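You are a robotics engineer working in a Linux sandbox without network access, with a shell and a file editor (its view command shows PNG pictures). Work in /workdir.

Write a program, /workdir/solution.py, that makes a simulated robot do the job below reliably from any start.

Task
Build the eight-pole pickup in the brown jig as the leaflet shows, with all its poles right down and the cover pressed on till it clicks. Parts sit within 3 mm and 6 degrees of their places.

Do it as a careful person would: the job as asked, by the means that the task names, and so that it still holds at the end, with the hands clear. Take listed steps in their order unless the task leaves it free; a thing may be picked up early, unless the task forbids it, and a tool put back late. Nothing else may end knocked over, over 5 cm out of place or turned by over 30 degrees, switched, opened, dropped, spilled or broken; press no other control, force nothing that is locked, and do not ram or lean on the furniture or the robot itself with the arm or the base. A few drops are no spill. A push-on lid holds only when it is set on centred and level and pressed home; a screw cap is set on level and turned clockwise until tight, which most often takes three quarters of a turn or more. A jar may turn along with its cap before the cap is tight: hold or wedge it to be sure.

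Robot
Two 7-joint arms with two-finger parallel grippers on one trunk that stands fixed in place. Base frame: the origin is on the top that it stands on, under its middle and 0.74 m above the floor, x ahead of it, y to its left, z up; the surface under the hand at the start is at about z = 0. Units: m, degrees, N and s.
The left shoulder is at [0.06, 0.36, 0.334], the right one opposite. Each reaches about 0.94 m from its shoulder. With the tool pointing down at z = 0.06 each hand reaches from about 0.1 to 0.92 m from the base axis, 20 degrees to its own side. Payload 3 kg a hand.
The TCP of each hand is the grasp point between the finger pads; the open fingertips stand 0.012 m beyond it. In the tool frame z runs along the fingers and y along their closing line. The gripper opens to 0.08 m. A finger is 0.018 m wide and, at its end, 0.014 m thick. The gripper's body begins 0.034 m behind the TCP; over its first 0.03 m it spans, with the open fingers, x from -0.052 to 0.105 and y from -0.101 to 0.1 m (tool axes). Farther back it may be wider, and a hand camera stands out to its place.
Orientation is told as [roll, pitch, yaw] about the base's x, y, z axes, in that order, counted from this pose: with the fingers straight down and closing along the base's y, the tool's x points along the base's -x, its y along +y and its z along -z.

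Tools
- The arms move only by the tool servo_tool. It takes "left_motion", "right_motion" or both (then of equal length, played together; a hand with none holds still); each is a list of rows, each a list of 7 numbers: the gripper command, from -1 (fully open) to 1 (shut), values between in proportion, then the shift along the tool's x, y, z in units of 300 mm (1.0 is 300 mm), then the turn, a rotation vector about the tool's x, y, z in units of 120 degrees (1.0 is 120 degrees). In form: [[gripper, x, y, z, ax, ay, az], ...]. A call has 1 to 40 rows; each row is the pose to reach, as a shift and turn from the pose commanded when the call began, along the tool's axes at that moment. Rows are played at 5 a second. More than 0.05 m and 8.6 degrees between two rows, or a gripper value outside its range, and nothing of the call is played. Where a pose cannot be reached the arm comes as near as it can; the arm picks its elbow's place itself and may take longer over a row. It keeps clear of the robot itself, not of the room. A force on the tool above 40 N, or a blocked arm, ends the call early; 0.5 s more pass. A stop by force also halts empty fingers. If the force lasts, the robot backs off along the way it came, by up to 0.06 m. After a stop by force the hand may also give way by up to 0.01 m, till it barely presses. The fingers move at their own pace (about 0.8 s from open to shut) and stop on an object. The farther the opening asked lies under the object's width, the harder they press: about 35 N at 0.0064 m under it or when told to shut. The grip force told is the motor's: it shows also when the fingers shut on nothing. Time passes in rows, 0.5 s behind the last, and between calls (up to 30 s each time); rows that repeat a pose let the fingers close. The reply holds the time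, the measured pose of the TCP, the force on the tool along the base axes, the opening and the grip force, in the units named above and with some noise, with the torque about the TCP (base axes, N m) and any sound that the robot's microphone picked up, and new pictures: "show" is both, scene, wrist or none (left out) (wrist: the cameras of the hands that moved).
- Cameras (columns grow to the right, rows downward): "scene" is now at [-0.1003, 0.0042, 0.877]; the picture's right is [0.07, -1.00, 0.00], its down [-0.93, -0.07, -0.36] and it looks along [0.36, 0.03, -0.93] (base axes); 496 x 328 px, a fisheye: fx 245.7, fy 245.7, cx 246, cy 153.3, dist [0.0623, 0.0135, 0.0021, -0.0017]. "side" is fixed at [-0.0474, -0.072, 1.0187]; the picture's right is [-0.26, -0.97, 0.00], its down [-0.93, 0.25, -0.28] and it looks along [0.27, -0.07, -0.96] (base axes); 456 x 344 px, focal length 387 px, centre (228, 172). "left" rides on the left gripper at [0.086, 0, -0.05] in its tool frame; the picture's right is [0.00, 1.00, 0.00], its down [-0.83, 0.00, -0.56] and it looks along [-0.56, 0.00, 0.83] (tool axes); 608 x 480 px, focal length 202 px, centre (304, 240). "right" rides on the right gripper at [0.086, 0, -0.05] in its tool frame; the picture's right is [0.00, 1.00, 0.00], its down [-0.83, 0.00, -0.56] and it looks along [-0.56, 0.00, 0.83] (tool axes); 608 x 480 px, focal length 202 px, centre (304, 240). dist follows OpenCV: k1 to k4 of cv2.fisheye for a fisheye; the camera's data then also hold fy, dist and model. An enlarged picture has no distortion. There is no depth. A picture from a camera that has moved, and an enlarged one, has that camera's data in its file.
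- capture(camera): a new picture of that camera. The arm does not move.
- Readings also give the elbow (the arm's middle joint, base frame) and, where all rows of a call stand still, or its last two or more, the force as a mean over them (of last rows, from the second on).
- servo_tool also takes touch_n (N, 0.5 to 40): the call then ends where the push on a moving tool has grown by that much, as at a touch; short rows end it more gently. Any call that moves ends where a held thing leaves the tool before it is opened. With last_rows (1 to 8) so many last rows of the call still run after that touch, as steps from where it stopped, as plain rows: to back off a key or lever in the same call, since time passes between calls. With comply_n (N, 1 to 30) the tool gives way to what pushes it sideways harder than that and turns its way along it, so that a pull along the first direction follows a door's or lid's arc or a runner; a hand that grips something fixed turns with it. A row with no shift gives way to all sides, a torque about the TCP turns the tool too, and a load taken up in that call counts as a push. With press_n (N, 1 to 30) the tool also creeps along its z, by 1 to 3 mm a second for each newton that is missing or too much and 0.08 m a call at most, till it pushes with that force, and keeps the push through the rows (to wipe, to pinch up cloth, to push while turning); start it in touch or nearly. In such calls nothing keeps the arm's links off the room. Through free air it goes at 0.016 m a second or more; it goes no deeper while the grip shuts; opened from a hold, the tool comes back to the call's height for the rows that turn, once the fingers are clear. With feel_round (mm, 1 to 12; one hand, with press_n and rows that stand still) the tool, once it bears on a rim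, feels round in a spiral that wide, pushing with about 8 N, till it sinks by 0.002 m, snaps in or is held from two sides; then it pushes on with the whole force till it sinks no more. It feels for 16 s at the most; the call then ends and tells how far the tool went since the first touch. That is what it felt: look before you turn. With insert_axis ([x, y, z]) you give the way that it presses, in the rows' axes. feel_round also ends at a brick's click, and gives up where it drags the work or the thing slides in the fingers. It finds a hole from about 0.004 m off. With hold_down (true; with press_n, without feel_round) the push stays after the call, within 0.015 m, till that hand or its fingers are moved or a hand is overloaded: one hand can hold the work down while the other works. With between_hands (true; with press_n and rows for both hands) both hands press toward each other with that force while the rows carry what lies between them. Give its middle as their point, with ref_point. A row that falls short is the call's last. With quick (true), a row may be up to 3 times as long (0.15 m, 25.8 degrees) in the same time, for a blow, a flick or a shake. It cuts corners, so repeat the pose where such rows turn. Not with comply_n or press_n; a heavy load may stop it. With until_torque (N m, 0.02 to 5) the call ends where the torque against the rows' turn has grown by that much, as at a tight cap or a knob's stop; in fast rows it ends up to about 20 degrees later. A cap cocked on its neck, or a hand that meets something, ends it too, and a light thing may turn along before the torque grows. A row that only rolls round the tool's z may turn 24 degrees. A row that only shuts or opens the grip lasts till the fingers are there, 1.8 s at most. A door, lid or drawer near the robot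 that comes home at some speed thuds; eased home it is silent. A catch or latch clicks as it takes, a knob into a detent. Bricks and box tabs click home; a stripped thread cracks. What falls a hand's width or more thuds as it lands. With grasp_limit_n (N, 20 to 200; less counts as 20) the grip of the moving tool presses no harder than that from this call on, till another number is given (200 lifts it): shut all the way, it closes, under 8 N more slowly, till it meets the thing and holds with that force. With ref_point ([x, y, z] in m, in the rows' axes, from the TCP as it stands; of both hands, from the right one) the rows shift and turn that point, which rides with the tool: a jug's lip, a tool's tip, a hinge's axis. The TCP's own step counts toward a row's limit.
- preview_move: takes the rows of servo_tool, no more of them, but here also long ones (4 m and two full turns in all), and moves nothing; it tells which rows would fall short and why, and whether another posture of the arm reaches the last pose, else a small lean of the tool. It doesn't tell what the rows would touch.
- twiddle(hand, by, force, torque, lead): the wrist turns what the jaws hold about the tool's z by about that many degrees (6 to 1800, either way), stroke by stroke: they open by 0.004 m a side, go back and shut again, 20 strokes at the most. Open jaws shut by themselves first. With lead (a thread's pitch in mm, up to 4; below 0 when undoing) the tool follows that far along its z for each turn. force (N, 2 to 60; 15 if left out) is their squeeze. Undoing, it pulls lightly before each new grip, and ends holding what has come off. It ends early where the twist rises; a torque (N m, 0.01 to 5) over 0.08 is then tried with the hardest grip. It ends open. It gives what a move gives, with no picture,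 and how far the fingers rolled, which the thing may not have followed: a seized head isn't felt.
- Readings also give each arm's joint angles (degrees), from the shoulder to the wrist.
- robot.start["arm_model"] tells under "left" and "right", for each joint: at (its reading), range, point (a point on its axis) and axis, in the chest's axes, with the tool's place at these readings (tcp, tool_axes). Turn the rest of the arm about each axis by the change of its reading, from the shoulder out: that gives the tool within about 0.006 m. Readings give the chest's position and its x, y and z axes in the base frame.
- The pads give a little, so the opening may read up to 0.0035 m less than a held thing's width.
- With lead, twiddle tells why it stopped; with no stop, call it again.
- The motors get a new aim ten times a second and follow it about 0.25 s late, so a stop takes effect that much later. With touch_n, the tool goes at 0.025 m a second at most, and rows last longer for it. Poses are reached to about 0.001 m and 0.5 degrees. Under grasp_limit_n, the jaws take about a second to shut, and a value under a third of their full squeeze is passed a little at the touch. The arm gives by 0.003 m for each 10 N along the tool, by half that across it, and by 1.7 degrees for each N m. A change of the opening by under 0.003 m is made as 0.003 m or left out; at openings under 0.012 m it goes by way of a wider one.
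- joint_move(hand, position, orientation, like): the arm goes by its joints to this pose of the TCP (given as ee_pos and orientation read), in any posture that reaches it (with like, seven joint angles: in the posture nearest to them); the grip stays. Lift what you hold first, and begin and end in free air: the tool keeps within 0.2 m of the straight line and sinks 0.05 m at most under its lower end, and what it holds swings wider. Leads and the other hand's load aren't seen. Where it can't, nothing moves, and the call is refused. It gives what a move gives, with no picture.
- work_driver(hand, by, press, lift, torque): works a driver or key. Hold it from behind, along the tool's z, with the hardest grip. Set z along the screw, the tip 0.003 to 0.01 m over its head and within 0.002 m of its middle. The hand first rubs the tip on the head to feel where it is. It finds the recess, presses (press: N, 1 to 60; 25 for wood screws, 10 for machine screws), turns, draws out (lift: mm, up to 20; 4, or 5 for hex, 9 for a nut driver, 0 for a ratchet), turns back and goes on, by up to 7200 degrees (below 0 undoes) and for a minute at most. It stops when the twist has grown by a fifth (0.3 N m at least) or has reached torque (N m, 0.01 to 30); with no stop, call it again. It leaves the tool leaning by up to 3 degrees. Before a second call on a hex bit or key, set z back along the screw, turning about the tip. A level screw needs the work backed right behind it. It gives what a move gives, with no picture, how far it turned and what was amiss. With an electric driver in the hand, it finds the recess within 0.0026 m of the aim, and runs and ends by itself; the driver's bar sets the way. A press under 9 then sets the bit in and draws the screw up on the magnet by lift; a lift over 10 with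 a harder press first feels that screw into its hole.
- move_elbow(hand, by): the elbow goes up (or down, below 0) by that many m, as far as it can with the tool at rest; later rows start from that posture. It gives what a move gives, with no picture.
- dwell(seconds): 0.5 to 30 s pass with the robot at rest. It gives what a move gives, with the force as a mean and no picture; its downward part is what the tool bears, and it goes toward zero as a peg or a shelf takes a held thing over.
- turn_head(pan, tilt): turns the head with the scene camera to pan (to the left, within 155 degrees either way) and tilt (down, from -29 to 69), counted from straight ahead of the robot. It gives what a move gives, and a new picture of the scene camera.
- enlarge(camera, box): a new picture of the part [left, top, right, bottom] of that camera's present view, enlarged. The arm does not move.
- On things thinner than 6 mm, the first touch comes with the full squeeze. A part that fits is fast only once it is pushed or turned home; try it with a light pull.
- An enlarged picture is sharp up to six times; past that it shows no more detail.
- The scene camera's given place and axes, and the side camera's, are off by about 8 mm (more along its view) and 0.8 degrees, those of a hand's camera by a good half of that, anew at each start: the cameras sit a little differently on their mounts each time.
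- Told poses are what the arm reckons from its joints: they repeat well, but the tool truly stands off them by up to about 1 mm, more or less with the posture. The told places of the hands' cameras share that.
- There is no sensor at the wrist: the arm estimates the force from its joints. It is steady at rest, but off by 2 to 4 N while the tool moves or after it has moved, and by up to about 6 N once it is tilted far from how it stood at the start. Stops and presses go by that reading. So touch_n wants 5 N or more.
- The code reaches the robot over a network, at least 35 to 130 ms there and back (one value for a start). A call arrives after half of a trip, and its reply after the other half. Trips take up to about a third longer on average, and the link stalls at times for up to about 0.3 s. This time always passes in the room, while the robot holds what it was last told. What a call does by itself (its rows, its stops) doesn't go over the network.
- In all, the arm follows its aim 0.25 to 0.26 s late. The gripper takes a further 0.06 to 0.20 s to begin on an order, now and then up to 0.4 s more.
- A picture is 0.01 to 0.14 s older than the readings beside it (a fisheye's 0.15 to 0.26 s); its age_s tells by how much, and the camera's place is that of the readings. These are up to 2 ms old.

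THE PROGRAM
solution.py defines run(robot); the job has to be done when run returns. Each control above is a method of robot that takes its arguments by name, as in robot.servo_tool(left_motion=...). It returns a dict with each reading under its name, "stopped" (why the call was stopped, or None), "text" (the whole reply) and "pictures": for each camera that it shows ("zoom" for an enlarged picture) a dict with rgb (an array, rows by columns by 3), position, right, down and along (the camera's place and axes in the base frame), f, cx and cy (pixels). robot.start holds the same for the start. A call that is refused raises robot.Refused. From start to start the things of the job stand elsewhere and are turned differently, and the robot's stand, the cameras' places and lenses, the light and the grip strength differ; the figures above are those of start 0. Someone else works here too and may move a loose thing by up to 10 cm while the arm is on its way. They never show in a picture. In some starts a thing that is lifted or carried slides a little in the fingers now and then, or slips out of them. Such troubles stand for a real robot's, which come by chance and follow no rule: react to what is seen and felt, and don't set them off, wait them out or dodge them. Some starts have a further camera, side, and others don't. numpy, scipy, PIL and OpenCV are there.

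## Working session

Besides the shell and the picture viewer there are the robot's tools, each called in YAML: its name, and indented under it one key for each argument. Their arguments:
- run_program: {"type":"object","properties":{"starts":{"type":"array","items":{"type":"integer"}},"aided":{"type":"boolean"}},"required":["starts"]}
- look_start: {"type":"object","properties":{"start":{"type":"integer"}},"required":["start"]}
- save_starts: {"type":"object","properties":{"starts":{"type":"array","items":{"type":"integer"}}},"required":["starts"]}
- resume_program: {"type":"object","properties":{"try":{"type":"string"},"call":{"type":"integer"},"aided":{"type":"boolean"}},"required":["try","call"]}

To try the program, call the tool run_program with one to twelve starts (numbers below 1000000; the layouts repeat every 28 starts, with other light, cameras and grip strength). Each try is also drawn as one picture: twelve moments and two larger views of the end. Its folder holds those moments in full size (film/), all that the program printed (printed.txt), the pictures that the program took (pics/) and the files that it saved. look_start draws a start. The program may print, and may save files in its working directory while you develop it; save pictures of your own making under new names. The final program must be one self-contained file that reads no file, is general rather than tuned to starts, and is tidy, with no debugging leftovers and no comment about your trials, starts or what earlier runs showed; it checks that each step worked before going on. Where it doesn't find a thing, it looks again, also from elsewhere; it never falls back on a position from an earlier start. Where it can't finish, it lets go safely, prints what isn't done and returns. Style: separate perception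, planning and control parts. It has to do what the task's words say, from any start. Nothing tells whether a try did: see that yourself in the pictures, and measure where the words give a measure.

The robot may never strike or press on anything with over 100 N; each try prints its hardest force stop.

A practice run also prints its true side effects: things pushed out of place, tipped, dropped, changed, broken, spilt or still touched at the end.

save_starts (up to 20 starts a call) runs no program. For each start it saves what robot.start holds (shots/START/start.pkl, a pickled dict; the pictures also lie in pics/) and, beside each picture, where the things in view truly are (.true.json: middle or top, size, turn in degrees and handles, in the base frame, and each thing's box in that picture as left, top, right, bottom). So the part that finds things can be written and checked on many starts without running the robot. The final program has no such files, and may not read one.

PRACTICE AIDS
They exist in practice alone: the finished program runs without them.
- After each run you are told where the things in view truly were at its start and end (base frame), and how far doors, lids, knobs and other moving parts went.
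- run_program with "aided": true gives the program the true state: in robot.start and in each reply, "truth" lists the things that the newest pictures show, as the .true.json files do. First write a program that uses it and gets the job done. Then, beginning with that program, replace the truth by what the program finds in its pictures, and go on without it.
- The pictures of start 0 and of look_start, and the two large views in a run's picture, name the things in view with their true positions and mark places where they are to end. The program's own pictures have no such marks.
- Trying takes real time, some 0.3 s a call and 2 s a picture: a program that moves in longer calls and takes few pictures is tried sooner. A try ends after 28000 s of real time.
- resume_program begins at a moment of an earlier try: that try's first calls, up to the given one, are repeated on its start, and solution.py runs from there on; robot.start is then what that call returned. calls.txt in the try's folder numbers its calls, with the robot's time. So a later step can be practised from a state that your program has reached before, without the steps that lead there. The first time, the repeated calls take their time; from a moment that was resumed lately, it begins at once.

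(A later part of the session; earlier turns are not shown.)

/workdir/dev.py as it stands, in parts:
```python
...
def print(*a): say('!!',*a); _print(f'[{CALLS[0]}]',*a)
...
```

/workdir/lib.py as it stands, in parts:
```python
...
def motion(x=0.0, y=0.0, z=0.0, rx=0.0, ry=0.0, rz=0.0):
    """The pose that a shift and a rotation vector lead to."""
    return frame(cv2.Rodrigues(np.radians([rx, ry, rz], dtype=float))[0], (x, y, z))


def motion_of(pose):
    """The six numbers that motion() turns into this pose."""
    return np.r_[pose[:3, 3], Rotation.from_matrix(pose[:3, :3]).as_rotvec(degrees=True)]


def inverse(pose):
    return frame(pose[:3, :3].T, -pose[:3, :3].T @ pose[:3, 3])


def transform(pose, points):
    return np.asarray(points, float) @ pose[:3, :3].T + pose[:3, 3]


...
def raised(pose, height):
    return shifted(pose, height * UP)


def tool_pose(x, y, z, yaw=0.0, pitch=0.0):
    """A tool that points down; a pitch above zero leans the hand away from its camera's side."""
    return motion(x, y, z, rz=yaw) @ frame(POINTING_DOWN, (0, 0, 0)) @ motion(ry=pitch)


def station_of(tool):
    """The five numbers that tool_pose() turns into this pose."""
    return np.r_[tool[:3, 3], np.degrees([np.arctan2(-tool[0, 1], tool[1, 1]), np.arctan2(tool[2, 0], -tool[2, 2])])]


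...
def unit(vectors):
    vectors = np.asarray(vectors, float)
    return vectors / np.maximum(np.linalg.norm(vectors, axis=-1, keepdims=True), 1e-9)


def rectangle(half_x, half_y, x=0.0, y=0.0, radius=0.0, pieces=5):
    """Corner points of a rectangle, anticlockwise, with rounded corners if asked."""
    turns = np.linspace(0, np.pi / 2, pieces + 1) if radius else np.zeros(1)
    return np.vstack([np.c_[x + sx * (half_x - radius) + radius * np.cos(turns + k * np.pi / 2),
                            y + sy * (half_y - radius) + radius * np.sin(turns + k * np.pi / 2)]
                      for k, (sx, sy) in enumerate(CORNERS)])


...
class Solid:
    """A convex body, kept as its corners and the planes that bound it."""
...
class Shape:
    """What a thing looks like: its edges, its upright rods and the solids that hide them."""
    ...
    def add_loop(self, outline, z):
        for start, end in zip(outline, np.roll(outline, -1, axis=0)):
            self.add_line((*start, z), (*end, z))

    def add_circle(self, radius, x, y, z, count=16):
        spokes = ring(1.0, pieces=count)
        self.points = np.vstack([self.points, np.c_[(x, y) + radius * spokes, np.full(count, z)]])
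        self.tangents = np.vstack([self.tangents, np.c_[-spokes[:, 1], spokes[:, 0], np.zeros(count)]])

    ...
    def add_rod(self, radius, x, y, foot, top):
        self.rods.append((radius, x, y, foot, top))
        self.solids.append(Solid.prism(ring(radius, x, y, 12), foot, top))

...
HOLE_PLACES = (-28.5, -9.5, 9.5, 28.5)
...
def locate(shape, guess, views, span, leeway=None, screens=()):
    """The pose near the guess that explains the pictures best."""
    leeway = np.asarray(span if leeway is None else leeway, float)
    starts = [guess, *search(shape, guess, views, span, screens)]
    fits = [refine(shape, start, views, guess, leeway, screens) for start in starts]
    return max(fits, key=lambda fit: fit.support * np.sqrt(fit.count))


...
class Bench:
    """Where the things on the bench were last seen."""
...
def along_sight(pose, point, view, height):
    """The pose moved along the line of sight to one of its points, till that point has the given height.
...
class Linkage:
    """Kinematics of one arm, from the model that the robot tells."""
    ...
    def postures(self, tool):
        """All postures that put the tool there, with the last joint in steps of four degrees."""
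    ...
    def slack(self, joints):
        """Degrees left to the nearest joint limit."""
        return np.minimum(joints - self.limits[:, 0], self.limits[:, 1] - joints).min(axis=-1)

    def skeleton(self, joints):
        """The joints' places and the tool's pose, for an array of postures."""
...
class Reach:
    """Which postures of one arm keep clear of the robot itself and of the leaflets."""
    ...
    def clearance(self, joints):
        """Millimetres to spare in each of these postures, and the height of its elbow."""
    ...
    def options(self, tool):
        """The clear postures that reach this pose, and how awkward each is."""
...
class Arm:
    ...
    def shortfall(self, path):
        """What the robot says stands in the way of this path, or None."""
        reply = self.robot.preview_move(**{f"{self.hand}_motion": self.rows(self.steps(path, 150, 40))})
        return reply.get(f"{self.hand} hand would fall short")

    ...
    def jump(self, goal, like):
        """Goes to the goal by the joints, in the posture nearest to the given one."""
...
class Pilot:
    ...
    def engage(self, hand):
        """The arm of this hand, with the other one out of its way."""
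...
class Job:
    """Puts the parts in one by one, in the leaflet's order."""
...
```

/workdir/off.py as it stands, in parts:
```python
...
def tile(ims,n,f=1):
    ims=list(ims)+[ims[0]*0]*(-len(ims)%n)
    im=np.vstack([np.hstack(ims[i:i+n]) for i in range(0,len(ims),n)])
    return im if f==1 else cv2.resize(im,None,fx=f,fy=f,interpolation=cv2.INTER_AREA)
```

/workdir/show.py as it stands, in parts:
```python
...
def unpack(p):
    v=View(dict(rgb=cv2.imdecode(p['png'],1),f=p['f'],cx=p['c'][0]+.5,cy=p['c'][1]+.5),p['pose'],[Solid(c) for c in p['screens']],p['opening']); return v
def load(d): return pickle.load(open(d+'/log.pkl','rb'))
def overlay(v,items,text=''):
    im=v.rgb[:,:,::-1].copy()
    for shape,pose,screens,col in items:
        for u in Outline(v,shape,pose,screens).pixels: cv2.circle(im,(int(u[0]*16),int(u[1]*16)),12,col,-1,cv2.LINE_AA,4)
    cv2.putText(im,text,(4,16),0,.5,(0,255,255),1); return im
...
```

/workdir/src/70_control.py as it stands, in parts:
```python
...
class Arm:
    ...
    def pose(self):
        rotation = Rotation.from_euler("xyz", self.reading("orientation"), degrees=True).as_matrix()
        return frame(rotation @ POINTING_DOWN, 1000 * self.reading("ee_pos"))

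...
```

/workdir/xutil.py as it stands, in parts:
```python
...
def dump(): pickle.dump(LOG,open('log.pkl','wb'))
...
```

View /workdir/v/a.png

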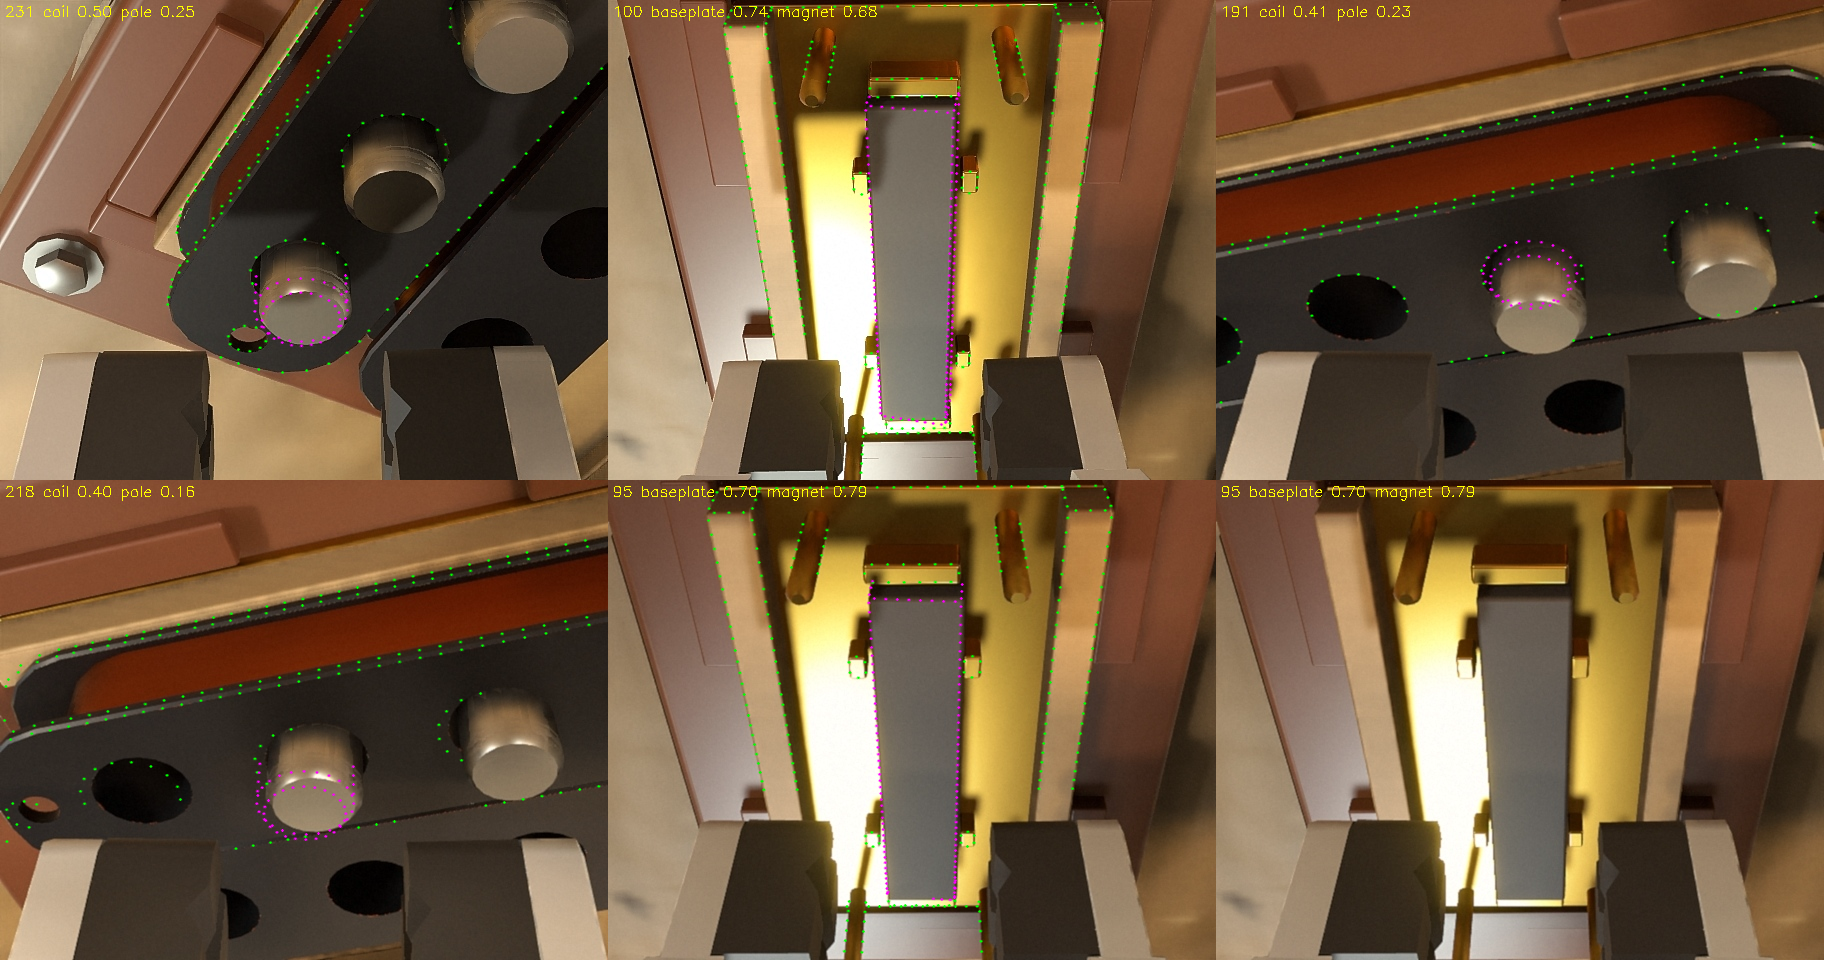

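```bash
cd /workdir && cat > t_face.py <<'EOF'
import sys,glob
from show import *
def face(nh=40,npin=20,sp=3.0):
    s=Shape("coil",(89,22.5,12),spacing=sp)
    if sp<50: s.add_loop(rectangle(44.5,11.25,radius=9.0),12.0)
    for x in HOLE_PLACES: s.add_circle(5.17,x,0,12.0,count=nh)
    for side in (-1,1): s.add_circle(2.12,side*40.27,0,12.0,count=npin)
    return s
def head():
    s=Shape("pole",(9.5,9.5,24),spacing=0.8)
    s.add_rod(4.75,0,0,19.0,22.8); s.add_circle(3.98,0,0,24.0,count=36)
    return s
F=face(); F2=face(sp=99); H=head()
ims=[]
for d in ['runs/012_start4','runs/013_start0','runs/013_start1','runs/013_start4','runs/013_start6']:
    L=load(d)
    for i,e in enumerate(L):
        if e['tag']=='sighting' and e['shape']=='coil' and e['guess'][2,3]>15 and e['call']<330:
            v=unpack(e['views'][0]); sc=[Solid(c) for c in e['screens']]
            out=[]
            for S in (F,F2):
                f=locate(S,e['guess'],[v],(2.2,2.2,0,0,0,1.5),e['leeway'],sc); out.append(f)
            p=lambda T: along_sight(T,(0,0,12),v,34.0)
            dd=lambda T: motion_of(inverse(p(out[0].pose))@p(T))[[0,1,5]]
            s=f"{d[5:]} {e['call']} old {e['support']:.2f} {dd(e['fit'])} new {out[0].support:.2f} n{out[0].count} holes {out[1].support:.2f} {dd(out[1].pose)}"
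            n=L[i+1] if i+1<len(L) else None
            if n and n['tag']=='seated_fit' and n['shape']=='pole':
                C=out[0].pose; x=min(HOLE_PLACES,key=lambda x: np.linalg.norm(transform(C,(x,0,0))[:2]-n['guess'][:2,3]))
                g=C@motion(x,0,-5.8)
                f=locate(H,g,[v],(1.5,1.5,0,0,0,0),(1.5,1.5,0.01,0.01,0.01,0.01),[Solid(c) for c in n['screens']])
                ray=unit((g[:3,3]-v.eye)*(1,1,0)); o=f.pose[:3,3]-g[:3,3]
                s+=f" | pole old {n['support']:.2f} new {f.support:.2f} n{f.count} along {o@ray:.2f} across {np.cross(ray,o)[2]:.2f}"
                ims.append(overlay(v,[(F,out[0].pose,sc,(0,255,0)),(H,f.pose,[],(255,0,255))],f"{d[5:]} {e['call']}"))
                print(s)
            elif np.abs(dd(e['fit'])).max()>.4 or np.abs(dd(out[1].pose)).max()>.4: print(s)
pickle.dump(ims,open('/tmp/ims.pkl','wb'))
EOF
OMP_NUM_THREADS=1 python t_face.py
```

```text
013_start0 172 old 0.40 [-0.13 -0.07 -0.09] new 0.60 n101 holes 0.63 [-0.04 -0.02 -0.07] | pole old 0.64 new 0.92 n46 along 0.04 across 0.38
013_start0 192 old 0.51 [-0.02 -0.05  0.2 ] new 0.48 n143 holes 0.57 [0.01 0.04 0.04] | pole old 0.62 new 0.83 n46 along -0.15 across 0.36
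013_start0 211 old 0.57 [-0.02 -0.07 -0.29] new 0.49 n118 holes 0.57 [ 0.    0.05 -0.01] | pole old 0.59 new 0.76 n46 along 0.30 across -0.30
013_start0 231 old 0.50 [-0.02  0.01 -0.23] new 0.44 n111 holes 0.48 [ 0.01  0.09 -0.09] | pole old 0.25 new 0.74 n46 along -0.19 across 0.59
013_start0 238 old 0.46 [-0.12 -0.15 -0.16] new 0.42 n76 holes 0.63 [-0.06  0.03 -0.09] | pole old 0.58 new 0.80 n46 along -0.84 across 0.06
013_start1 185 old 0.43 [-1.04 -1.35  0.21] new 0.45 n79 holes 0.56 [-0.01  0.03  0.17] | pole old 0.34 new 0.76 n46 along -0.51 across -0.09
013_start1 192 old 0.39 [-0.12  0.09  0.07] new 0.46 n80 holes 0.59 [ 0.   -0.03 -0.05] | pole old 0.00 new 0.00 n0 along 0.00 across 0.00
013_start1 206 old 0.39 [-0.02 -0.05  0.05] new 0.47 n68 holes 0.55 [-0.01  0.21  1.2 ] | pole old 0.00 new 0.00 n0 along 0.00 across 0.00
013_start1 258 old 0.65 [-0.03  0.03  0.12] new 0.47 n110 holes 0.42 [ 0.   -0.14 -0.42]
013_start1 283 old 0.35 [ 0.03 -0.24 -0.52] new 0.34 n117 holes 0.39 [ 0.06 -0.03 -0.07]
013_start4 145 old 0.42 [-0.24  0.45  0.32] new 0.36 n208 holes 0.35 [-0.04  0.1   0.12]
013_start4 152 old 0.46 [ 1.32 -0.33 -0.21] new 0.43 n63 holes 0.36 [ 0.22 -0.29 -0.25] | pole old 0.49 new 0.71 n46 along -0.51 across 0.05
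013_start4 164 old 0.45 [ 0.01  0.43 -0.12] new 0.35 n221 holes 0.36 [ 0.    0.08 -0.11]
013_start4 172 old 0.57 [0.1  0.54 0.06] new 0.36 n107 holes 0.30 [ 0.07  0.2  -0.04] | pole old 0.53 new 0.79 n46 along 0.52 across 0.02
013_start4 184 old 0.46 [ 0.17  0.41 -0.24] new 0.30 n180 holes 0.27 [ 0.    0.1  -0.17]
013_start4 192 old 0.66 [0.9  0.44 0.06] new 0.32 n118 holes 0.21 [ 0.17  0.55 -0.33] | pole old 0.56 new 0.70 n46 along 0.35 across 0.25
013_start4 204 old 0.41 [-0.51  0.    0.13] new 0.40 n114 holes 0.36 [-0.53 -0.18  0.15]
013_start4 213 old 0.38 [-0.35  0.11 -0.27] new 0.31 n91 holes 0.26 [-0.22  0.73 -0.9 ] | pole old 0.52 new 0.76 n46 along 0.22 across -0.03
013_start4 232 old 0.42 [-0.05 -0.08 -0.08] new 0.34 n109 holes 0.38 [ 0.02  0.11 -0.17] | pole old 0.43 new 0.60 n46 along 0.38 across 0.25
013_start4 251 old 0.50 [-0.04 -0.1  -0.18] new 0.40 n122 holes 0.41 [ 0.    0.1  -0.07] | pole old 0.44 new 0.63 n46 along 0.02 across -0.44
013_start4 270 old 0.41 [-0.09 -0.25  0.5 ] new 0.64 n193 holes 0.77 [-0.01  0.   -0.02]
013_start4 277 old 0.39 [ 0.04 -0.06  0.15] new 0.52 n130 holes 0.56 [ 0.12  0.18 -0.38] | pole old 0.61 new 0.82 n46 along -0.38 across 0.16
013_start4 301 old 0.43 [-0.42  0.05 -0.12] new 0.60 n60 holes 0.72 [-0.15  0.03  0.04] | pole old 0.60 new 0.69 n46 along -0.37 across -0.58
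013_start6 166 old 0.46 [-0.04  0.22  0.72] new 0.64 n213 holes 0.71 [0.   0.03 0.03]
013_start6 173 old 0.46 [-0.38 -0.5  -0.09] new 0.48 n62 holes 0.57 [ 0.13 -0.3  -0.28] | pole old 0.50 new 0.74 n46 along -0.55 across -0.01
013_start6 191 old 0.41 [ 0.06 -0.05 -0.11] new 0.40 n122 holes 0.49 [ 0.02  0.05 -0.14] | pole old 0.23 new 0.76 n46 along 0.34 across 0.57
013_start6 198 old 0.40 [-0.08 -0.41 -0.23] new 0.55 n125 holes 0.68 [ 0.01  0.03 -0.08] | pole old 0.53 new 0.72 n46 along -0.36 across 0.52
013_start6 218 old 0.40 [ 1.25  0.51 -0.27] new 0.47 n113 holes 0.62 [ 0.03  0.12 -0.19] | pole old 0.16 new 0.77 n46 along -0.40 across -0.15
013_start6 225 old 0.40 [ 0.06  0.2  -0.08] new 0.47 n146 holes 0.61 [ 0.01 -0.01  0.06] | pole old 0.52 new 0.73 n46 along -0.71 across 0.05
013_start6 244 old 0.63 [ 0.34  0.45 -0.07] new 0.40 n77 holes 0.31 [-0.   -0.82  1.42] | pole old 0.59 new 0.78 n46 along -0.65 across -0.04
013_start6 262 old 0.54 [ 0.09 -0.2  -0.19] new 0.42 n110 holes 0.47 [ 0.04  0.01 -0.36] | pole old 0.55 new 0.75 n46 along -0.39 across -0.11
013_start6 281 old 0.57 [-0.15 -0.01  0.06] new 0.42 n117 holes 0.36 [0.13 0.18 0.08] | pole old 0.58 new 0.75 n46 along 0.38 across -0.17
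013_start6 301 old 0.69 [ 0.8   0.19 -0.28] new 0.49 n178 holes 0.50 [ 0.05  0.09 -0.06] | pole old 0.46 new 0.71 n46 along -0.65 across -0.13
013_start6 322 old 0.68 [ 0.01 -0.   -0.01] new 0.50 n85 holes 0.32 [-0.14  0.19 -0.13] | pole old 0.50 new 0.70 n46 along 0.31 across 0.33
```

```bash
cd /workdir && OMP_NUM_THREADS=1 python -c "
import pickle,cv2,off,numpy as np
ims=pickle.load(open('/tmp/ims.pkl','rb'))
g=lambda im:(255*(im/255.)**0.6).astype(np.uint8)
cv2.imwrite('v/a.png',off.tile([g(ims[i]) for i in (8,9,10,11,21,24)],3))"
```

```text
(no output)
```

View /workdir/v/a.png

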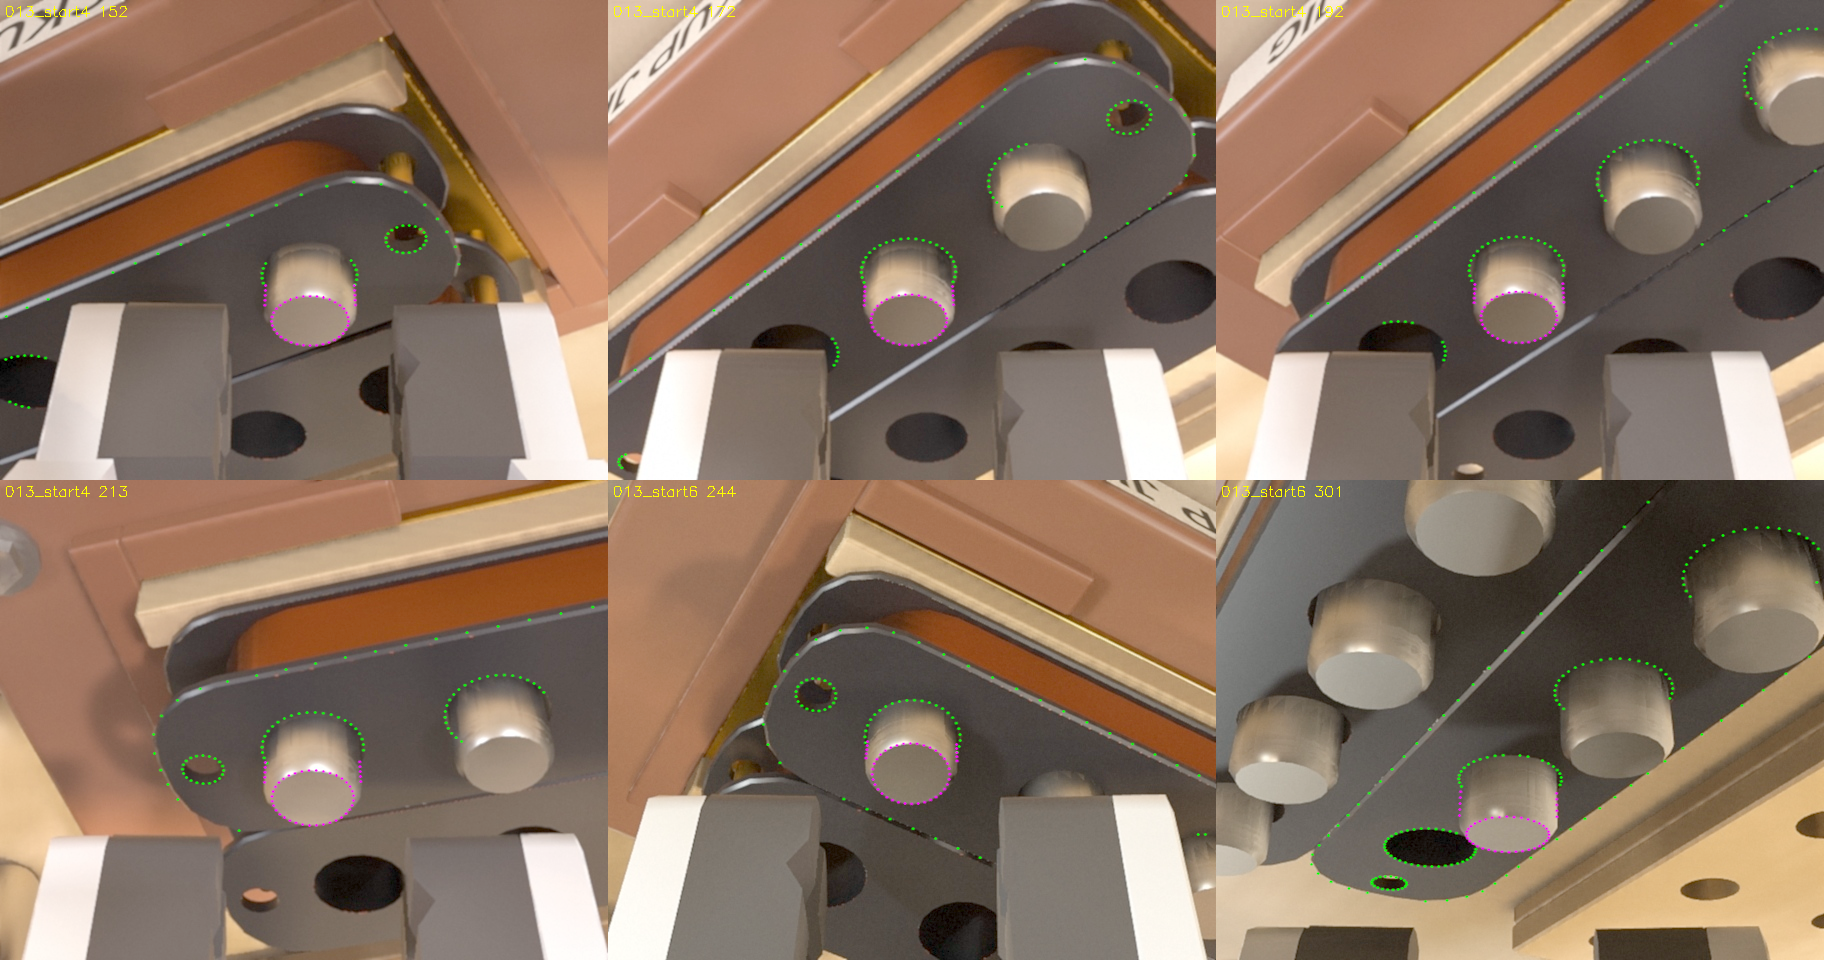

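```bash
cd /workdir && cp solution.py /tmp/sol_prev.py && cat lib.py > solution.py && cat >> solution.py <<'EOF'

def run(robot):
    np.set_printoptions(suppress=True,precision=1,linewidth=200)
    st=dict(robot.start); print([k for k in st if 'model' in k])
    r=robot.dwell(seconds=0.5)
    print(r['left_joint angles'],r['left_elbow'],r['right_ee_pos'],r['right_joint angles'])
    def jm(z,like):
        try:
            r=robot.joint_move(hand='left',position=[0.281,-0.369,z],orientation=[0,0,-29.8],like=like); print('ok',r['left_joint angles'],r['text'][:200])
        except robot.Refused as e: print('REF',z,str(e)[:500])
    q=r['left_joint angles']
    jm(0.151,[float(x) for x in q])
    for by in (0.05,0.2):
        try:
            r=robot.move_elbow(hand='left',by=by); print('elbow',r['left_joint angles'],r['left_elbow'],r['left_ee_pos'],r['clock'],r['stopped'],r['text'][:200])
        except robot.Refused as e: print('REF',str(e)[:300])
    jm(0.151,[float(x) for x in r['left_joint angles']])
EOF
```

```text
(no output)
```

resume_program:
  try: "013_start0"
  call: 240

```text
start 0: the program ran to its end; ended at 280 s after 5 calls; force stops 0; side effects: none; picture: runs/014_start0/film.png
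truly, at the start (base frame, m): brass baseplate middle [0.246, -0.26, 0.009], turned 130.0 degrees; flat ceramic magnet middle [0.143, -0.117, 0.003], turned -122.0 degrees; wound copper coil middle [0.225, -0.043, 0.006], turned 2.0 degrees; wound copper coil middle [0.111, -0.219, 0.006], turned 71.0 degrees; steel pole piece middle [0.341, -0.415, 0.012], turned -29.0 degrees; steel pole piece middle [0.435, -0.035, 0.012], turned -109.0 degrees; steel pole piece middle [0.454, -0.104, 0.012], turned 95.0 degrees; steel pole piece middle [0.281, -0.369, 0.012], turned 123.0 degrees; steel pole piece middle [0.346, -0.313, 0.012], turned 35.0 degrees; steel pole piece middle [0.389, -0.189, 0.012], turned -40.0 degrees; cream pickup cover middle [0.34, -0.066, 0.008], turned -6.0 degrees; boxed tuner set middle [0.3, -0.575, 0.017], turned -90.0 degrees; pickup leaflet middle [0.581, -0.15, 0.133], turned -90.0 degrees; carton leaflet middle [0.504, -0.72, 0.133], turned -90.0 degrees; boxed knob set middle [0.3, -0.7, 0.015], turned -90.0 degrees; boxed pickup middle [0.225, -0.46, 0.018], turned 0.0 degrees
truly, at the end (base frame, m): brass baseplate middle [0.325, -0.196, 0.023], turned 90.0 degrees; flat ceramic magnet middle [0.324, -0.195, 0.019], turned -90.0 degrees; wound copper coil middle [0.314, -0.196, 0.028], turned 90.0 degrees; wound copper coil middle [0.337, -0.196, 0.028], turned 90.0 degrees; steel pole piece middle [0.435, -0.035, 0.012], turned -109.0 degrees; steel pole piece middle [0.454, -0.104, 0.012], turned 95.0 degrees; cream pickup cover middle [0.34, -0.066, 0.008], turned -6.0 degrees; boxed pickup middle [0.225, -0.46, 0.018], turned 0.0 degrees; boxed tuner set middle [0.3, -0.575, 0.017], turned -90.0 degrees; brown shipping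 carton left top flap middle [0.2, -0.6, 0.008], turned to 0.0 degrees (shut 90.0, open 0.0); brown shipping carton front top flap middle [0.204, -0.63, 0.002], turned to 0.0 degrees (shut 90.0, open 0.0); brown shipping carton left wall middle [0.115, -0.6, 0.008], turned to 2.0 degrees (shut 90.0, open 0.0); boxed knob set middle [0.3, -0.7, 0.015], turned -90.0 degrees; pickup leaflet middle [0.581, -0.15, 0.133], turned -90.0 degrees; carton leaflet middle [0.504, -0.72, 0.133], turned -90.0 degrees; boxed bridge middle [0.3, -0.82, 0.014], turned -90.0 degrees
truly, parts that move: brown shipping carton left top flap turns from 90 (shut) to 0 (open) degrees: 0 at the start, 0 to 0 on the way, 0 at the end; brown shipping carton front top flap turns from 90 (shut) to 0 (open) degrees: 0 at the start, 0 to 0 on the way, 0 at the end; brown shipping carton back top flap turns from 90 (shut) to 0 (open) degrees: 0 at the start, 0 to 0 on the way, 0 at the end; brown shipping carton left bottom flap turns from 90 (shut) to 0 (open) degrees: 0 at the start, 0 to 0 on the way, 0 at the end; brown shipping carton left wall turns from 90 (shut) to 0 (open) degrees: 2 at the start, 2 to 2 on the way, 2 at the end
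['arm_model']
[40.8, 77.9, 60.6, 62.6, -64.6, 70.8, 66.0] [0.2531, 0.0979, 0.3611] [0.2997, -0.82, 0.4198] [-58.1, -7.8, -4.1, 114.4, -0.6, 73.3, -17.0]
REF 0.151 it found no way there; nothing moved
elbow [40.8, 77.9, 60.6, 62.6, -64.6, 70.8, 66.0] [0.2531, 0.0979, 0.3611] [0.2807, -0.369, 0.0605] 279.5 None clock: 279.5
left_ee_pos: [0.2807, -0.369, 0.0605]
left_orientation: [0.1, -0.1, -29.9]
left_contact_force: [-0.9, 0.2, -0.8]
left_torque: [0.06, -0.01, 0.01]
left_grip_width: 0.0198
left_finger_force
elbow [40.8, 77.9, 60.6, 62.6, -64.6, 70.8, 66.0] [0.2531, 0.0979, 0.3611] [0.2807, -0.369, 0.0605] 280.4 None clock: 280.4
left_ee_pos: [0.2807, -0.369, 0.0605]
left_orientation: [0.1, -0.1, -29.9]
left_contact_force: [-1.2, 0.4, -0.7]
left_torque: [0.04, -0.05, 0.02]
left_grip_width: 0.0198
left_finger_force
REF 0.151 it found no way there; nothing moved
```

```bash
cd /workdir && grep -h -B1 " jump " runs/013_start[146]/trace.txt | grep -A1 follow | grep -v "^--" | cut -c1-110 | head -8; cat lib.py > solution.py && cat >> solution.py <<'EOF'

def run(robot):
    np.set_printoptions(suppress=True,precision=1,linewidth=200)
    print(robot.start['arm_model']['left']['range'])
    def jm(p,like=None):
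        try:
            r=robot.joint_move(hand='left',position=p,orientation=[0,0,-29.8],**({'like':like} if like else {})); print('ok',p,r['left_joint angles'],r['left_elbow']); return True
        except robot.Refused as e: print('REF',p,str(e)[:500])
    def el(by):
        r=robot.move_elbow(hand='left',by=by); print('elbow',by,r['left_joint angles'],r['left_elbow'],r['left_ee_pos'],r['text'].split('head pan')[-1][:200]); return r
    el(-0.05); el(0.1)
    r=robot.servo_tool(left_motion=[[0.5,0,0,-0.1*k,0,0,0] for k in (1,2,3)]); print('up',r['left_joint angles'],r['left_elbow'],r['left_ee_pos'])
    el(0.1)
    jm([0.281,-0.369,0.16]); jm([0.281,-0.2,0.2]); el(0.1)
EOF
```

```text
[1]    r follow t=1 [ 474.3 -475.1  360.    -0.    -0.1] err [-0.4  0.1  0. ] F [1.1 0.4 0.5] w 80.0    
[2]    l jump t=4 [450. 450. 420.  -0.   0.] True q [-12. -29.  -0. 134.  -0.  74. -12.] dq 1 w 80.0 
[107]    l follow t=141 [ 211.8 -283.9   63.8   82.6   30.1] err [-0.2   0.47  0.33] F [ 0.1 -0.4 -0.6] w 21.0
[108]    l jump t=142 [ 314. -168.   63.   90.   30.] True q [  30.   38.   24.  130.  -40.   -9. -183.] dq 11
[2]    r follow t=2 [ 324.  -448.8  360.    -0.    -0.1] err [-0.3  0.1  0. ] F [ 2.  -0.5 -1. ] w 79.9    
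[3]    l jump t=4 [450. 450. 420.  -0.   0.] True q [-12. -29.  -0. 134.  -0.  74. -13.] dq 0 w 79.9 
[326]    l follow t=394 [ 280.2 -101.4  330.4   -0.     0.1] err [ 0.2 -1.4  0.4] F [ 1.3  1.3 -0.9] w 58.7   
[327]    l jump t=395 [ 280. -102.  333.   -0.   -0.] True q [104.  -8. -38. 125.  -6.  61.  69.] dq 0 w 58.7 
```

resume_program:
  try: "013_start0"
  call: 240

```text
start 0: the program ran to its end; ended at 285 s after 7 calls; force stops 0; side effects: none; picture: runs/015_start0/film.png
truly, at the start (base frame, m): brass baseplate middle [0.246, -0.26, 0.009], turned 130.0 degrees; flat ceramic magnet middle [0.143, -0.117, 0.003], turned -122.0 degrees; wound copper coil middle [0.225, -0.043, 0.006], turned 2.0 degrees; wound copper coil middle [0.111, -0.219, 0.006], turned 71.0 degrees; steel pole piece middle [0.341, -0.415, 0.012], turned -29.0 degrees; steel pole piece middle [0.435, -0.035, 0.012], turned -109.0 degrees; steel pole piece middle [0.454, -0.104, 0.012], turned 95.0 degrees; steel pole piece middle [0.281, -0.369, 0.012], turned 123.0 degrees; steel pole piece middle [0.346, -0.313, 0.012], turned 35.0 degrees; steel pole piece middle [0.389, -0.189, 0.012], turned -40.0 degrees; cream pickup cover middle [0.34, -0.066, 0.008], turned -6.0 degrees; boxed tuner set middle [0.3, -0.575, 0.017], turned -90.0 degrees; pickup leaflet middle [0.581, -0.15, 0.133], turned -90.0 degrees; carton leaflet middle [0.504, -0.72, 0.133], turned -90.0 degrees; boxed knob set middle [0.3, -0.7, 0.015], turned -90.0 degrees; boxed pickup middle [0.225, -0.46, 0.018], turned 0.0 degrees
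truly, at the end (base frame, m): brass baseplate middle [0.325, -0.196, 0.023], turned 90.0 degrees; wound copper coil middle [0.314, -0.196, 0.028], turned 90.0 degrees; wound copper coil middle [0.337, -0.196, 0.028], turned 90.0 degrees; steel pole piece middle [0.341, -0.415, 0.012], turned -29.0 degrees; steel pole piece middle [0.435, -0.035, 0.012], turned -109.0 degrees; steel pole piece middle [0.454, -0.104, 0.012], turned 95.0 degrees; steel pole piece middle [0.281, -0.369, 0.012], turned 123.0 degrees; steel pole piece middle [0.313, -0.187, 0.028], turned -135.0 degrees; steel pole piece middle [0.313, -0.206, 0.028], turned 35.0 degrees; steel pole piece middle [0.313, -0.224, 0.028], turned -166.0 degrees; steel pole piece middle [0.313, -0.168, 0.028], turned -38.0 degrees; cream pickup cover middle [0.34, -0.066, 0.008], turned -6.0 degrees; pickup leaflet middle [0.581, -0.15, 0.133], turned -90.0 degrees; boxed pickup middle [0.225, -0.46, 0.018], turned 0.0 degrees; carton leaflet middle [0.504, -0.72, 0.133], turned -90.0 degrees; boxed bridge middle [0.3, -0.82, 0.014], turned -90.0 degrees
truly, parts that move: brown shipping carton left top flap turns from 90 (shut) to 0 (open) degrees: 0 at the start, 0 to 0 on the way, 0 at the end; brown shipping carton front top flap turns from 90 (shut) to 0 (open) degrees: 0 at the start, 0 to 0 on the way, 0 at the end
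[[-164.0, 164.0], [-99.0, 99.0], [-164.0, 164.0], [6.0, 174.0], [-164.0, 164.0], [-33.0, 179.0], [-209.0, 119.0]]
elbow -0.05 [36.3, 93.1, 84.7, 61.7, -90.2, 83.9, 68.3] [0.265, 0.107, 0.31] [0.2808, -0.369, 0.0611] , tilt: [4.1, 68.8]
elbow 0.1 [40.0, 79.8, 63.8, 62.3, -68.0, 72.5, 66.6] [0.256, 0.0991, 0.354] [0.2803, -0.3694, 0.0606] , tilt: [4.1, 68.8]
up [39.9, 79.7, 63.9, 62.4, -68.0, 72.6, 66.6] [0.256, 0.0998, 0.355] [0.2804, -0.3695, 0.0618]
elbow 0.1 [39.9, 79.7, 63.9, 62.4, -68.0, 72.6, 66.6] [0.256, 0.0998, 0.355] [0.2804, -0.3695, 0.0617] , tilt: [4.1, 68.8]
REF [0.281, -0.369, 0.16] it found no way there; nothing moved
ok [0.281, -0.2, 0.2] [53.5, 18.8, 15.7, 114.7, -6.7, 47.4, 43.1] [0.147, 0.2041, 0.608]
elbow 0.1 [53.5, 18.9, 15.7, 114.6, -6.8, 47.5, 43.2] [0.1481, 0.204, 0.6071] [0.2807, -0.2002, 0.1999] , tilt: [4.1, 68.8]
```

```bash
cd /workdir && ls runs/015_start0/film; cat runs/015_start0/calls.txt | tail -8; OMP_NUM_THREADS=1 python - <<'EOF'
import pickle
from lib import *
np.set_printoptions(suppress=True,precision=1,linewidth=200)
st=pickle.load(open('shots/0/start.pkl','rb'))
L=Linkage(st,'left');R=Linkage(st,'right')
print(L.skeleton(np.array([40.8, 77.9, 60.6, 62.6, -64.6, 70.8, 66.0]))[0][0])
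print(R.skeleton(np.array([-58.1, -7.8, -4.1, 114.4, -0.6, 73.3, -17.0]))[0][0])
rc=Reach(L,Bench())
for z in (27,61,100,160):
    q,s=rc.options(tool_pose(281,-369,z,-30)); k=s.argmin(); print(z,q[k],s[k],rc.clearance(q[k:k+1]))
EOF
```

```text
00_274s.png
01_274s.png
02_274s.png
03_274s.png
04_274s.png
05_274s.png
06_285s.png
07_285s.png
08_285s.png
09_285s.png
10_285s.png
11_285s.png
239 274.5 s preview_move
240 277.6 s servo_tool
241 278.9 s move_elbow
242 280.2 s move_elbow
243 280.9 s servo_tool
244 281.8 s move_elbow
245 284.3 s joint_move
246 285.2 s move_elbow
[[  60.1  360.1  333.9]
 [  60.1  360.1  333.9]
 [ 294.1  158.2  400.2]
 [ 253.5   98.3  360.6]
 [ 289.6 -281.6  267.6]
 [ 289.6 -281.6  267.6]
 [ 280.9 -369.1  160.5]]
[[  60.1 -359.9  333.9]
 [  60.1 -359.9  333.9]
 [  37.4 -323.5  647. ]
 [  75.5 -395.9  658.1]
 [ 258.6 -741.9  627.3]
 [ 258.6 -741.9  627.3]
 [ 300.1 -819.7  520.5]]
27 [73.3 63.2 -0.3 64.4  0.3 52.4 43. ] 0.03222741976251274 (array([19.8]), array([402.9]))
61 [73.4 59.2 -0.3 66.4  0.3 54.4 43. ] 0.00035295918436199054 (array([19.8]), array([424.7]))
100 [73.4 55.2 -0.3 67.7  0.3 57.1 43. ] 0.0003546921902497115 (array([19.8]), array([446.3]))
160 [73.4 50.2 -0.4 67.5  0.3 62.2 43. ] 0.0003610264370311017 (array([19.8]), array([472.8]))
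```

View /workdir/runs/013_start0/film/11_280s.png

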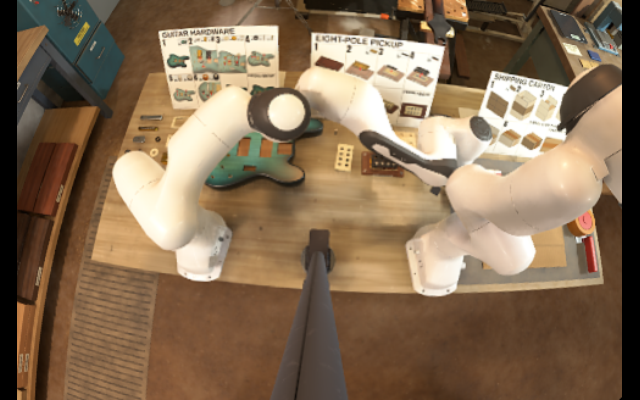

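```bash
cd /workdir && cat lib.py > solution.py && cat >> solution.py <<'EOF'

import pickle
def run(robot):
    np.set_printoptions(suppress=True,precision=1,linewidth=200)
    job=Job(robot); P=job.pilot; L,R=job.arms['left'],job.arms['right']
    P.engage('left'); out=[]
    def study(tag):
        rc=job.planner.reach['left']; s=''
        for y in range(-250,-500,-40):
            for x in range(170,380,30):
                best=min((( rc.best(tool_pose(x,y,27,yaw))[0],yaw) for yaw in (-90,-60,-30,0,30)))
                tool=tool_pose(x,y,27,best[1] if np.isfinite(best[0]) else -60)
                via=tool_pose(370,y,200,station_of(tool)[3])
                r1=L.shortfall([via,raised(tool,50),tool]); r2=L.shortfall([via,raised(tool,50),tool,raised(tool,130)])
                s+=('m' if np.isfinite(best[0]) else '-')+('.' if not r2 else 'u' if not r1 else 'X')+' '
                out.append((tag,x,y,best,r1,r2))
            s+=f' y={y}\n'
        print(tag,R.joints,'\n'+s)
    study('old')
    for q in ([-95,0,0,105,0,75,-17],[-155,0,0,95,0,70,-17]):
        T=R.linkage.skeleton(np.array(q,float))[1][0]; print(T[:3,3],R.jump(T,q),R.joints,R.reply['clock'])
    study('new')
    print({str(o[5])[:150] for o in out[-42:] if o[5]}.pop())
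    pickle.dump(out,open('pv.pkl','wb'))
EOF
```

```text
(no output)
```

run_program:
  starts: [0]

```text
start 0: the program ran to its end; ended at 22 s after 202 calls; force stops 0; side effects: none; picture: runs/016_start0/film.png
truly, at the start (base frame, m): brass baseplate middle [0.246, -0.26, 0.009], turned 130.0 degrees; flat ceramic magnet middle [0.143, -0.117, 0.003], turned -122.0 degrees; wound copper coil middle [0.225, -0.043, 0.006], turned 2.0 degrees; wound copper coil middle [0.111, -0.219, 0.006], turned 71.0 degrees; steel pole piece middle [0.341, -0.415, 0.012], turned -29.0 degrees; steel pole piece middle [0.435, -0.035, 0.012], turned -109.0 degrees; steel pole piece middle [0.454, -0.104, 0.012], turned 95.0 degrees; steel pole piece middle [0.281, -0.369, 0.012], turned 123.0 degrees; steel pole piece middle [0.346, -0.313, 0.012], turned 35.0 degrees; steel pole piece middle [0.389, -0.189, 0.012], turned -40.0 degrees; cream pickup cover middle [0.34, -0.066, 0.008], turned -6.0 degrees; boxed tuner set middle [0.3, -0.575, 0.017], turned -90.0 degrees; pickup leaflet middle [0.581, -0.15, 0.133], turned -90.0 degrees; carton leaflet middle [0.504, -0.72, 0.133], turned -90.0 degrees; boxed knob set middle [0.3, -0.7, 0.015], turned -90.0 degrees; boxed pickup middle [0.225, -0.46, 0.018], turned 0.0 degrees
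truly, at the end (base frame, m): brass baseplate middle [0.246, -0.26, 0.009], turned 130.0 degrees; flat ceramic magnet middle [0.143, -0.117, 0.003], turned -122.0 degrees; wound copper coil middle [0.225, -0.043, 0.006], turned 2.0 degrees; wound copper coil middle [0.111, -0.219, 0.006], turned 71.0 degrees; steel pole piece middle [0.435, -0.035, 0.012], turned -109.0 degrees; steel pole piece middle [0.454, -0.104, 0.012], turned 95.0 degrees; cream pickup cover middle [0.34, -0.066, 0.008], turned -6.0 degrees; pickup leaflet middle [0.581, -0.15, 0.133], turned -90.0 degrees
truly, parts that move: brown shipping carton left top flap turns from 90 (shut) to 0 (open) degrees: 0 at the start, 0 to 0 on the way, 0 at the end; brown shipping carton back top flap turns from 90 (shut) to 0 (open) degrees: 0 at the start, 0 to 0 on the way, 0 at the end
old [-58.8  -7.6  -3.3 114.2  -0.5  73.6 -17. ] 
-X -X m. m. m. m. m.  y=-250
-X -X -X m. m. m. m.  y=-290
-X -X -X mu mu m. m.  y=-330
-X -X -X mX mX mu m.  y=-370
-X -X -X mX -X -X -X  y=-410
-X -X -X -X -X -X -X  y=-450
-X -X -X -X -X -X -X  y=-490

[  11.1 -920.5  423.2] True [-72.6  -0.1 -22.3 105.   -0.1  75.2 -17. ] 14.0
[-493.4 -618.1  521.4] True [-98.7  -0.2 -56.2  95.2  -0.1  69.8 -17. ] 17.7
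new [-98.7  -0.2 -56.2  95.2  -0.1  69.8 -17. ] 
-X -X m. m. m. m. m.  y=-250
-X -X -X m. m. m. m.  y=-290
-X -X -X m. m. m. m.  y=-330
-X -X -X mX mu m. m.  y=-370
-X -X -X mX -X -X -X  y=-410
-X -X -X -X -X -X -X  y=-450
-X -X -X -X -X -X -X  y=-490

row 4, 5, 6, 7 (row 4: the arm would meet the other arm; short by 0.021 m and 0.0 degrees; no clear posture reaches the last pose from here; it does w
```

```bash
cd /workdir && OMP_NUM_THREADS=1 python - <<'EOF'
import pickle
from lib import *
np.set_printoptions(suppress=True,precision=1,linewidth=200)
st=pickle.load(open('shots/0/start.pkl','rb'))
R=Linkage(st,'right')
for tool in (tool_pose(100,-800,420,-80),tool_pose(150,-800,450,-60),tool_pose(50,-780,450,-90)):
    q=R.postures(tool); k=np.argsort(np.abs(q[:,0]-22))[:6]
    for j in k:
        if abs(q[j,4])<100: print(tool[:3,3],q[j],R.skeleton(q[j])[0][0,3], R.slack(q[j]))
a=np.array([-23,-32,1,148,-5,78,-21.])
EOF
```

```text
[ 100. -800.  420.] [  20.5   47.1 -124.3  125.2   37.3   86.8  -37. ] [ 271.1 -354.   583. ] 39.742335500203
[ 100. -800.  420.] [ 23.7 -90.  -50.  120.2 -67.1 123.7  51. ] [-203.8 -544.8  387. ] 9.007700301073868
[ 100. -800.  420.] [  26.    41.8 -126.5  125.9   32.6   83.4  -33. ] [ 245.6 -343.1  602.1] 37.47553313993963
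[ 100. -800.  420.] [ 16.5 -81.1 -53.9 121.2 -61.5 114.7  47. ] [-213.1 -510.3  430.8] 17.886082617817706
[ 100. -800.  420.] [  15.2   52.9 -122.9  124.5   42.    90.8  -41. ] [ 295.3 -367.7  560.3] 41.126669985811276
[ 100. -800.  420.] [  32.2   37.  -129.8  126.4   28.    80.6  -29. ] [ 219.3 -334.7  617.9] 34.22303189031584
[ 150. -800.  450.] [ 22.8 -75.4 -53.3 116.4 -58.1 113.9  31. ] [-184.6 -534.5  461.5] 23.649198059868496
[ 150. -800.  450.] [  20.6   50.3 -123.9  119.5   39.8   93.3  -53. ] [ 284.2 -348.9  571.2] 40.14079951695824
[ 150. -800.  450.] [  26.    44.7 -125.2  120.1   35.1   89.6  -49. ] [ 259.  -337.9  592. ] 38.81266626644644
[ 150. -800.  450.] [ 16.9 -67.9 -55.4 117.3 -53.  107.2  27. ] [-183.3 -505.1  496.2] 31.08526834600704
[ 150. -800.  450.] [  15.4   56.3 -123.4  118.7   44.5   97.7  -57. ] [ 307.6 -363.4  546.9] 40.6108050985399
[ 150. -800.  450.] [ 29.5 -83.3 -50.  115.4 -63.5 121.8  35. ] [-176.7 -566.2  423.4] 15.669170606994626
[  50. -780.  450.] [ 22.5 -93.2 -43.1 118.7 -66.2 131.8  59. ] [-212.9 -534.   376.3] 5.772990202196311
[  50. -780.  450.] [  24.    42.9 -132.6  125.2   30.1   87.4  -29. ] [ 244.  -344.6  603.3] 31.407835420643522
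[  50. -780.  450.] [  17.9   47.6 -130.   124.6   34.5   90.4  -33. ] [ 267.6 -359.2  586. ] 33.988465815279596
[  50. -780.  450.] [ 15.  -85.9 -47.3 119.7 -61.6 123.6  55. ] [-224.8 -499.   412.1] 13.05143783619532
[  50. -780.  450.] [  30.6   38.7 -136.1  125.7   25.8   84.8  -25. ] [ 219.2 -332.4  617.8] 27.896201560330894
[  50. -780.  450.] [  12.3   52.8 -128.3  124.    38.8   94.   -37. ] [ 289.5 -376.3  565.8] 35.723409053026245
```

```bash
cd /workdir && OMP_NUM_THREADS=1 python - <<'EOF'
import pickle
from lib import *
np.set_printoptions(suppress=True,precision=1,linewidth=200)
st=pickle.load(open('shots/0/start.pkl','rb'))
R=Linkage(st,'right')
for tool in (tool_pose(230,-780,440,-45),):
    q=R.postures(tool); k=np.argsort(np.abs(q[:,0]-8))[:8]
    for j in k:
        if abs(q[j,4])<100 and q[j,1]<0: print(tool[:3,3],q[j],R.skeleton(q[j])[0][0,3], R.slack(q[j])); b=q[j]
for a in ([-23,-32,1,148,-5,78,-21.],[7,-54,0,161,3,91,7.],[-36.1,-26.2,4.5,158.6,2.7,47.6,-33.9]):
    print(R.skeleton(np.linspace(a,b,6))[1][:,:3,3].round().tolist())
EOF
python - <<'EOF'
s=open('/workdir/solution.py').read()
s=s.replace("    study('old')\n","").replace("([-95,0,0,105,0,75,-17],[-155,0,0,95,0,70,-17])","([8,-58,-54,123,-46,100,28],)").replace("range(170,380,30)","range(140,380,30)").replace("range(-250,-500,-40)","range(-170,-500,-40)")
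open('/workdir/solution.py','w').write(s)
EOF
```

```text
[ 230. -780.  440.] [  7.2 -43.7 -55.8 121.  -34.9  87.8   7. ] [-114.7 -450.8  594.3] 53.031794139684536
[ 230. -780.  440.] [ 12.6 -49.4 -57.2 120.3 -39.7  91.5  11. ] [-130.4 -473.4  573.6] 49.64926000077037
[ 230. -780.  440.] [  1.4 -38.6 -53.4 121.6 -30.2  84.7   3. ] [ -96.7 -430.1  611.7] 52.44527378966052
[ 230. -780.  440.] [ 17.7 -55.5 -57.8 119.6 -44.5  95.9  15. ] [-142.9 -498.   549.3] 43.52650964326135
[ 230. -780.  440.] [ -5.1 -33.9 -49.9 122.1 -25.5  82.1  -1. ] [ -76.9 -411.1  625.9] 51.936672404973336
[[350.0, -495.0, 330.0], [351.0, -546.0, 367.0], [339.0, -602.0, 398.0], [315.0, -662.0, 422.0], [278.0, -722.0, 436.0], [230.0, -780.0, 440.0]]
[[261.0, -324.0, 329.0], [305.0, -382.0, 368.0], [332.0, -466.0, 399.0], [333.0, -567.0, 419.0], [300.0, -677.0, 432.0], [230.0, -780.0, 440.0]]
[[367.0, -551.0, 248.0], [372.0, -588.0, 303.0], [359.0, -632.0, 354.0], [330.0, -680.0, 396.0], [286.0, -731.0, 425.0], [230.0, -780.0, 440.0]]
```

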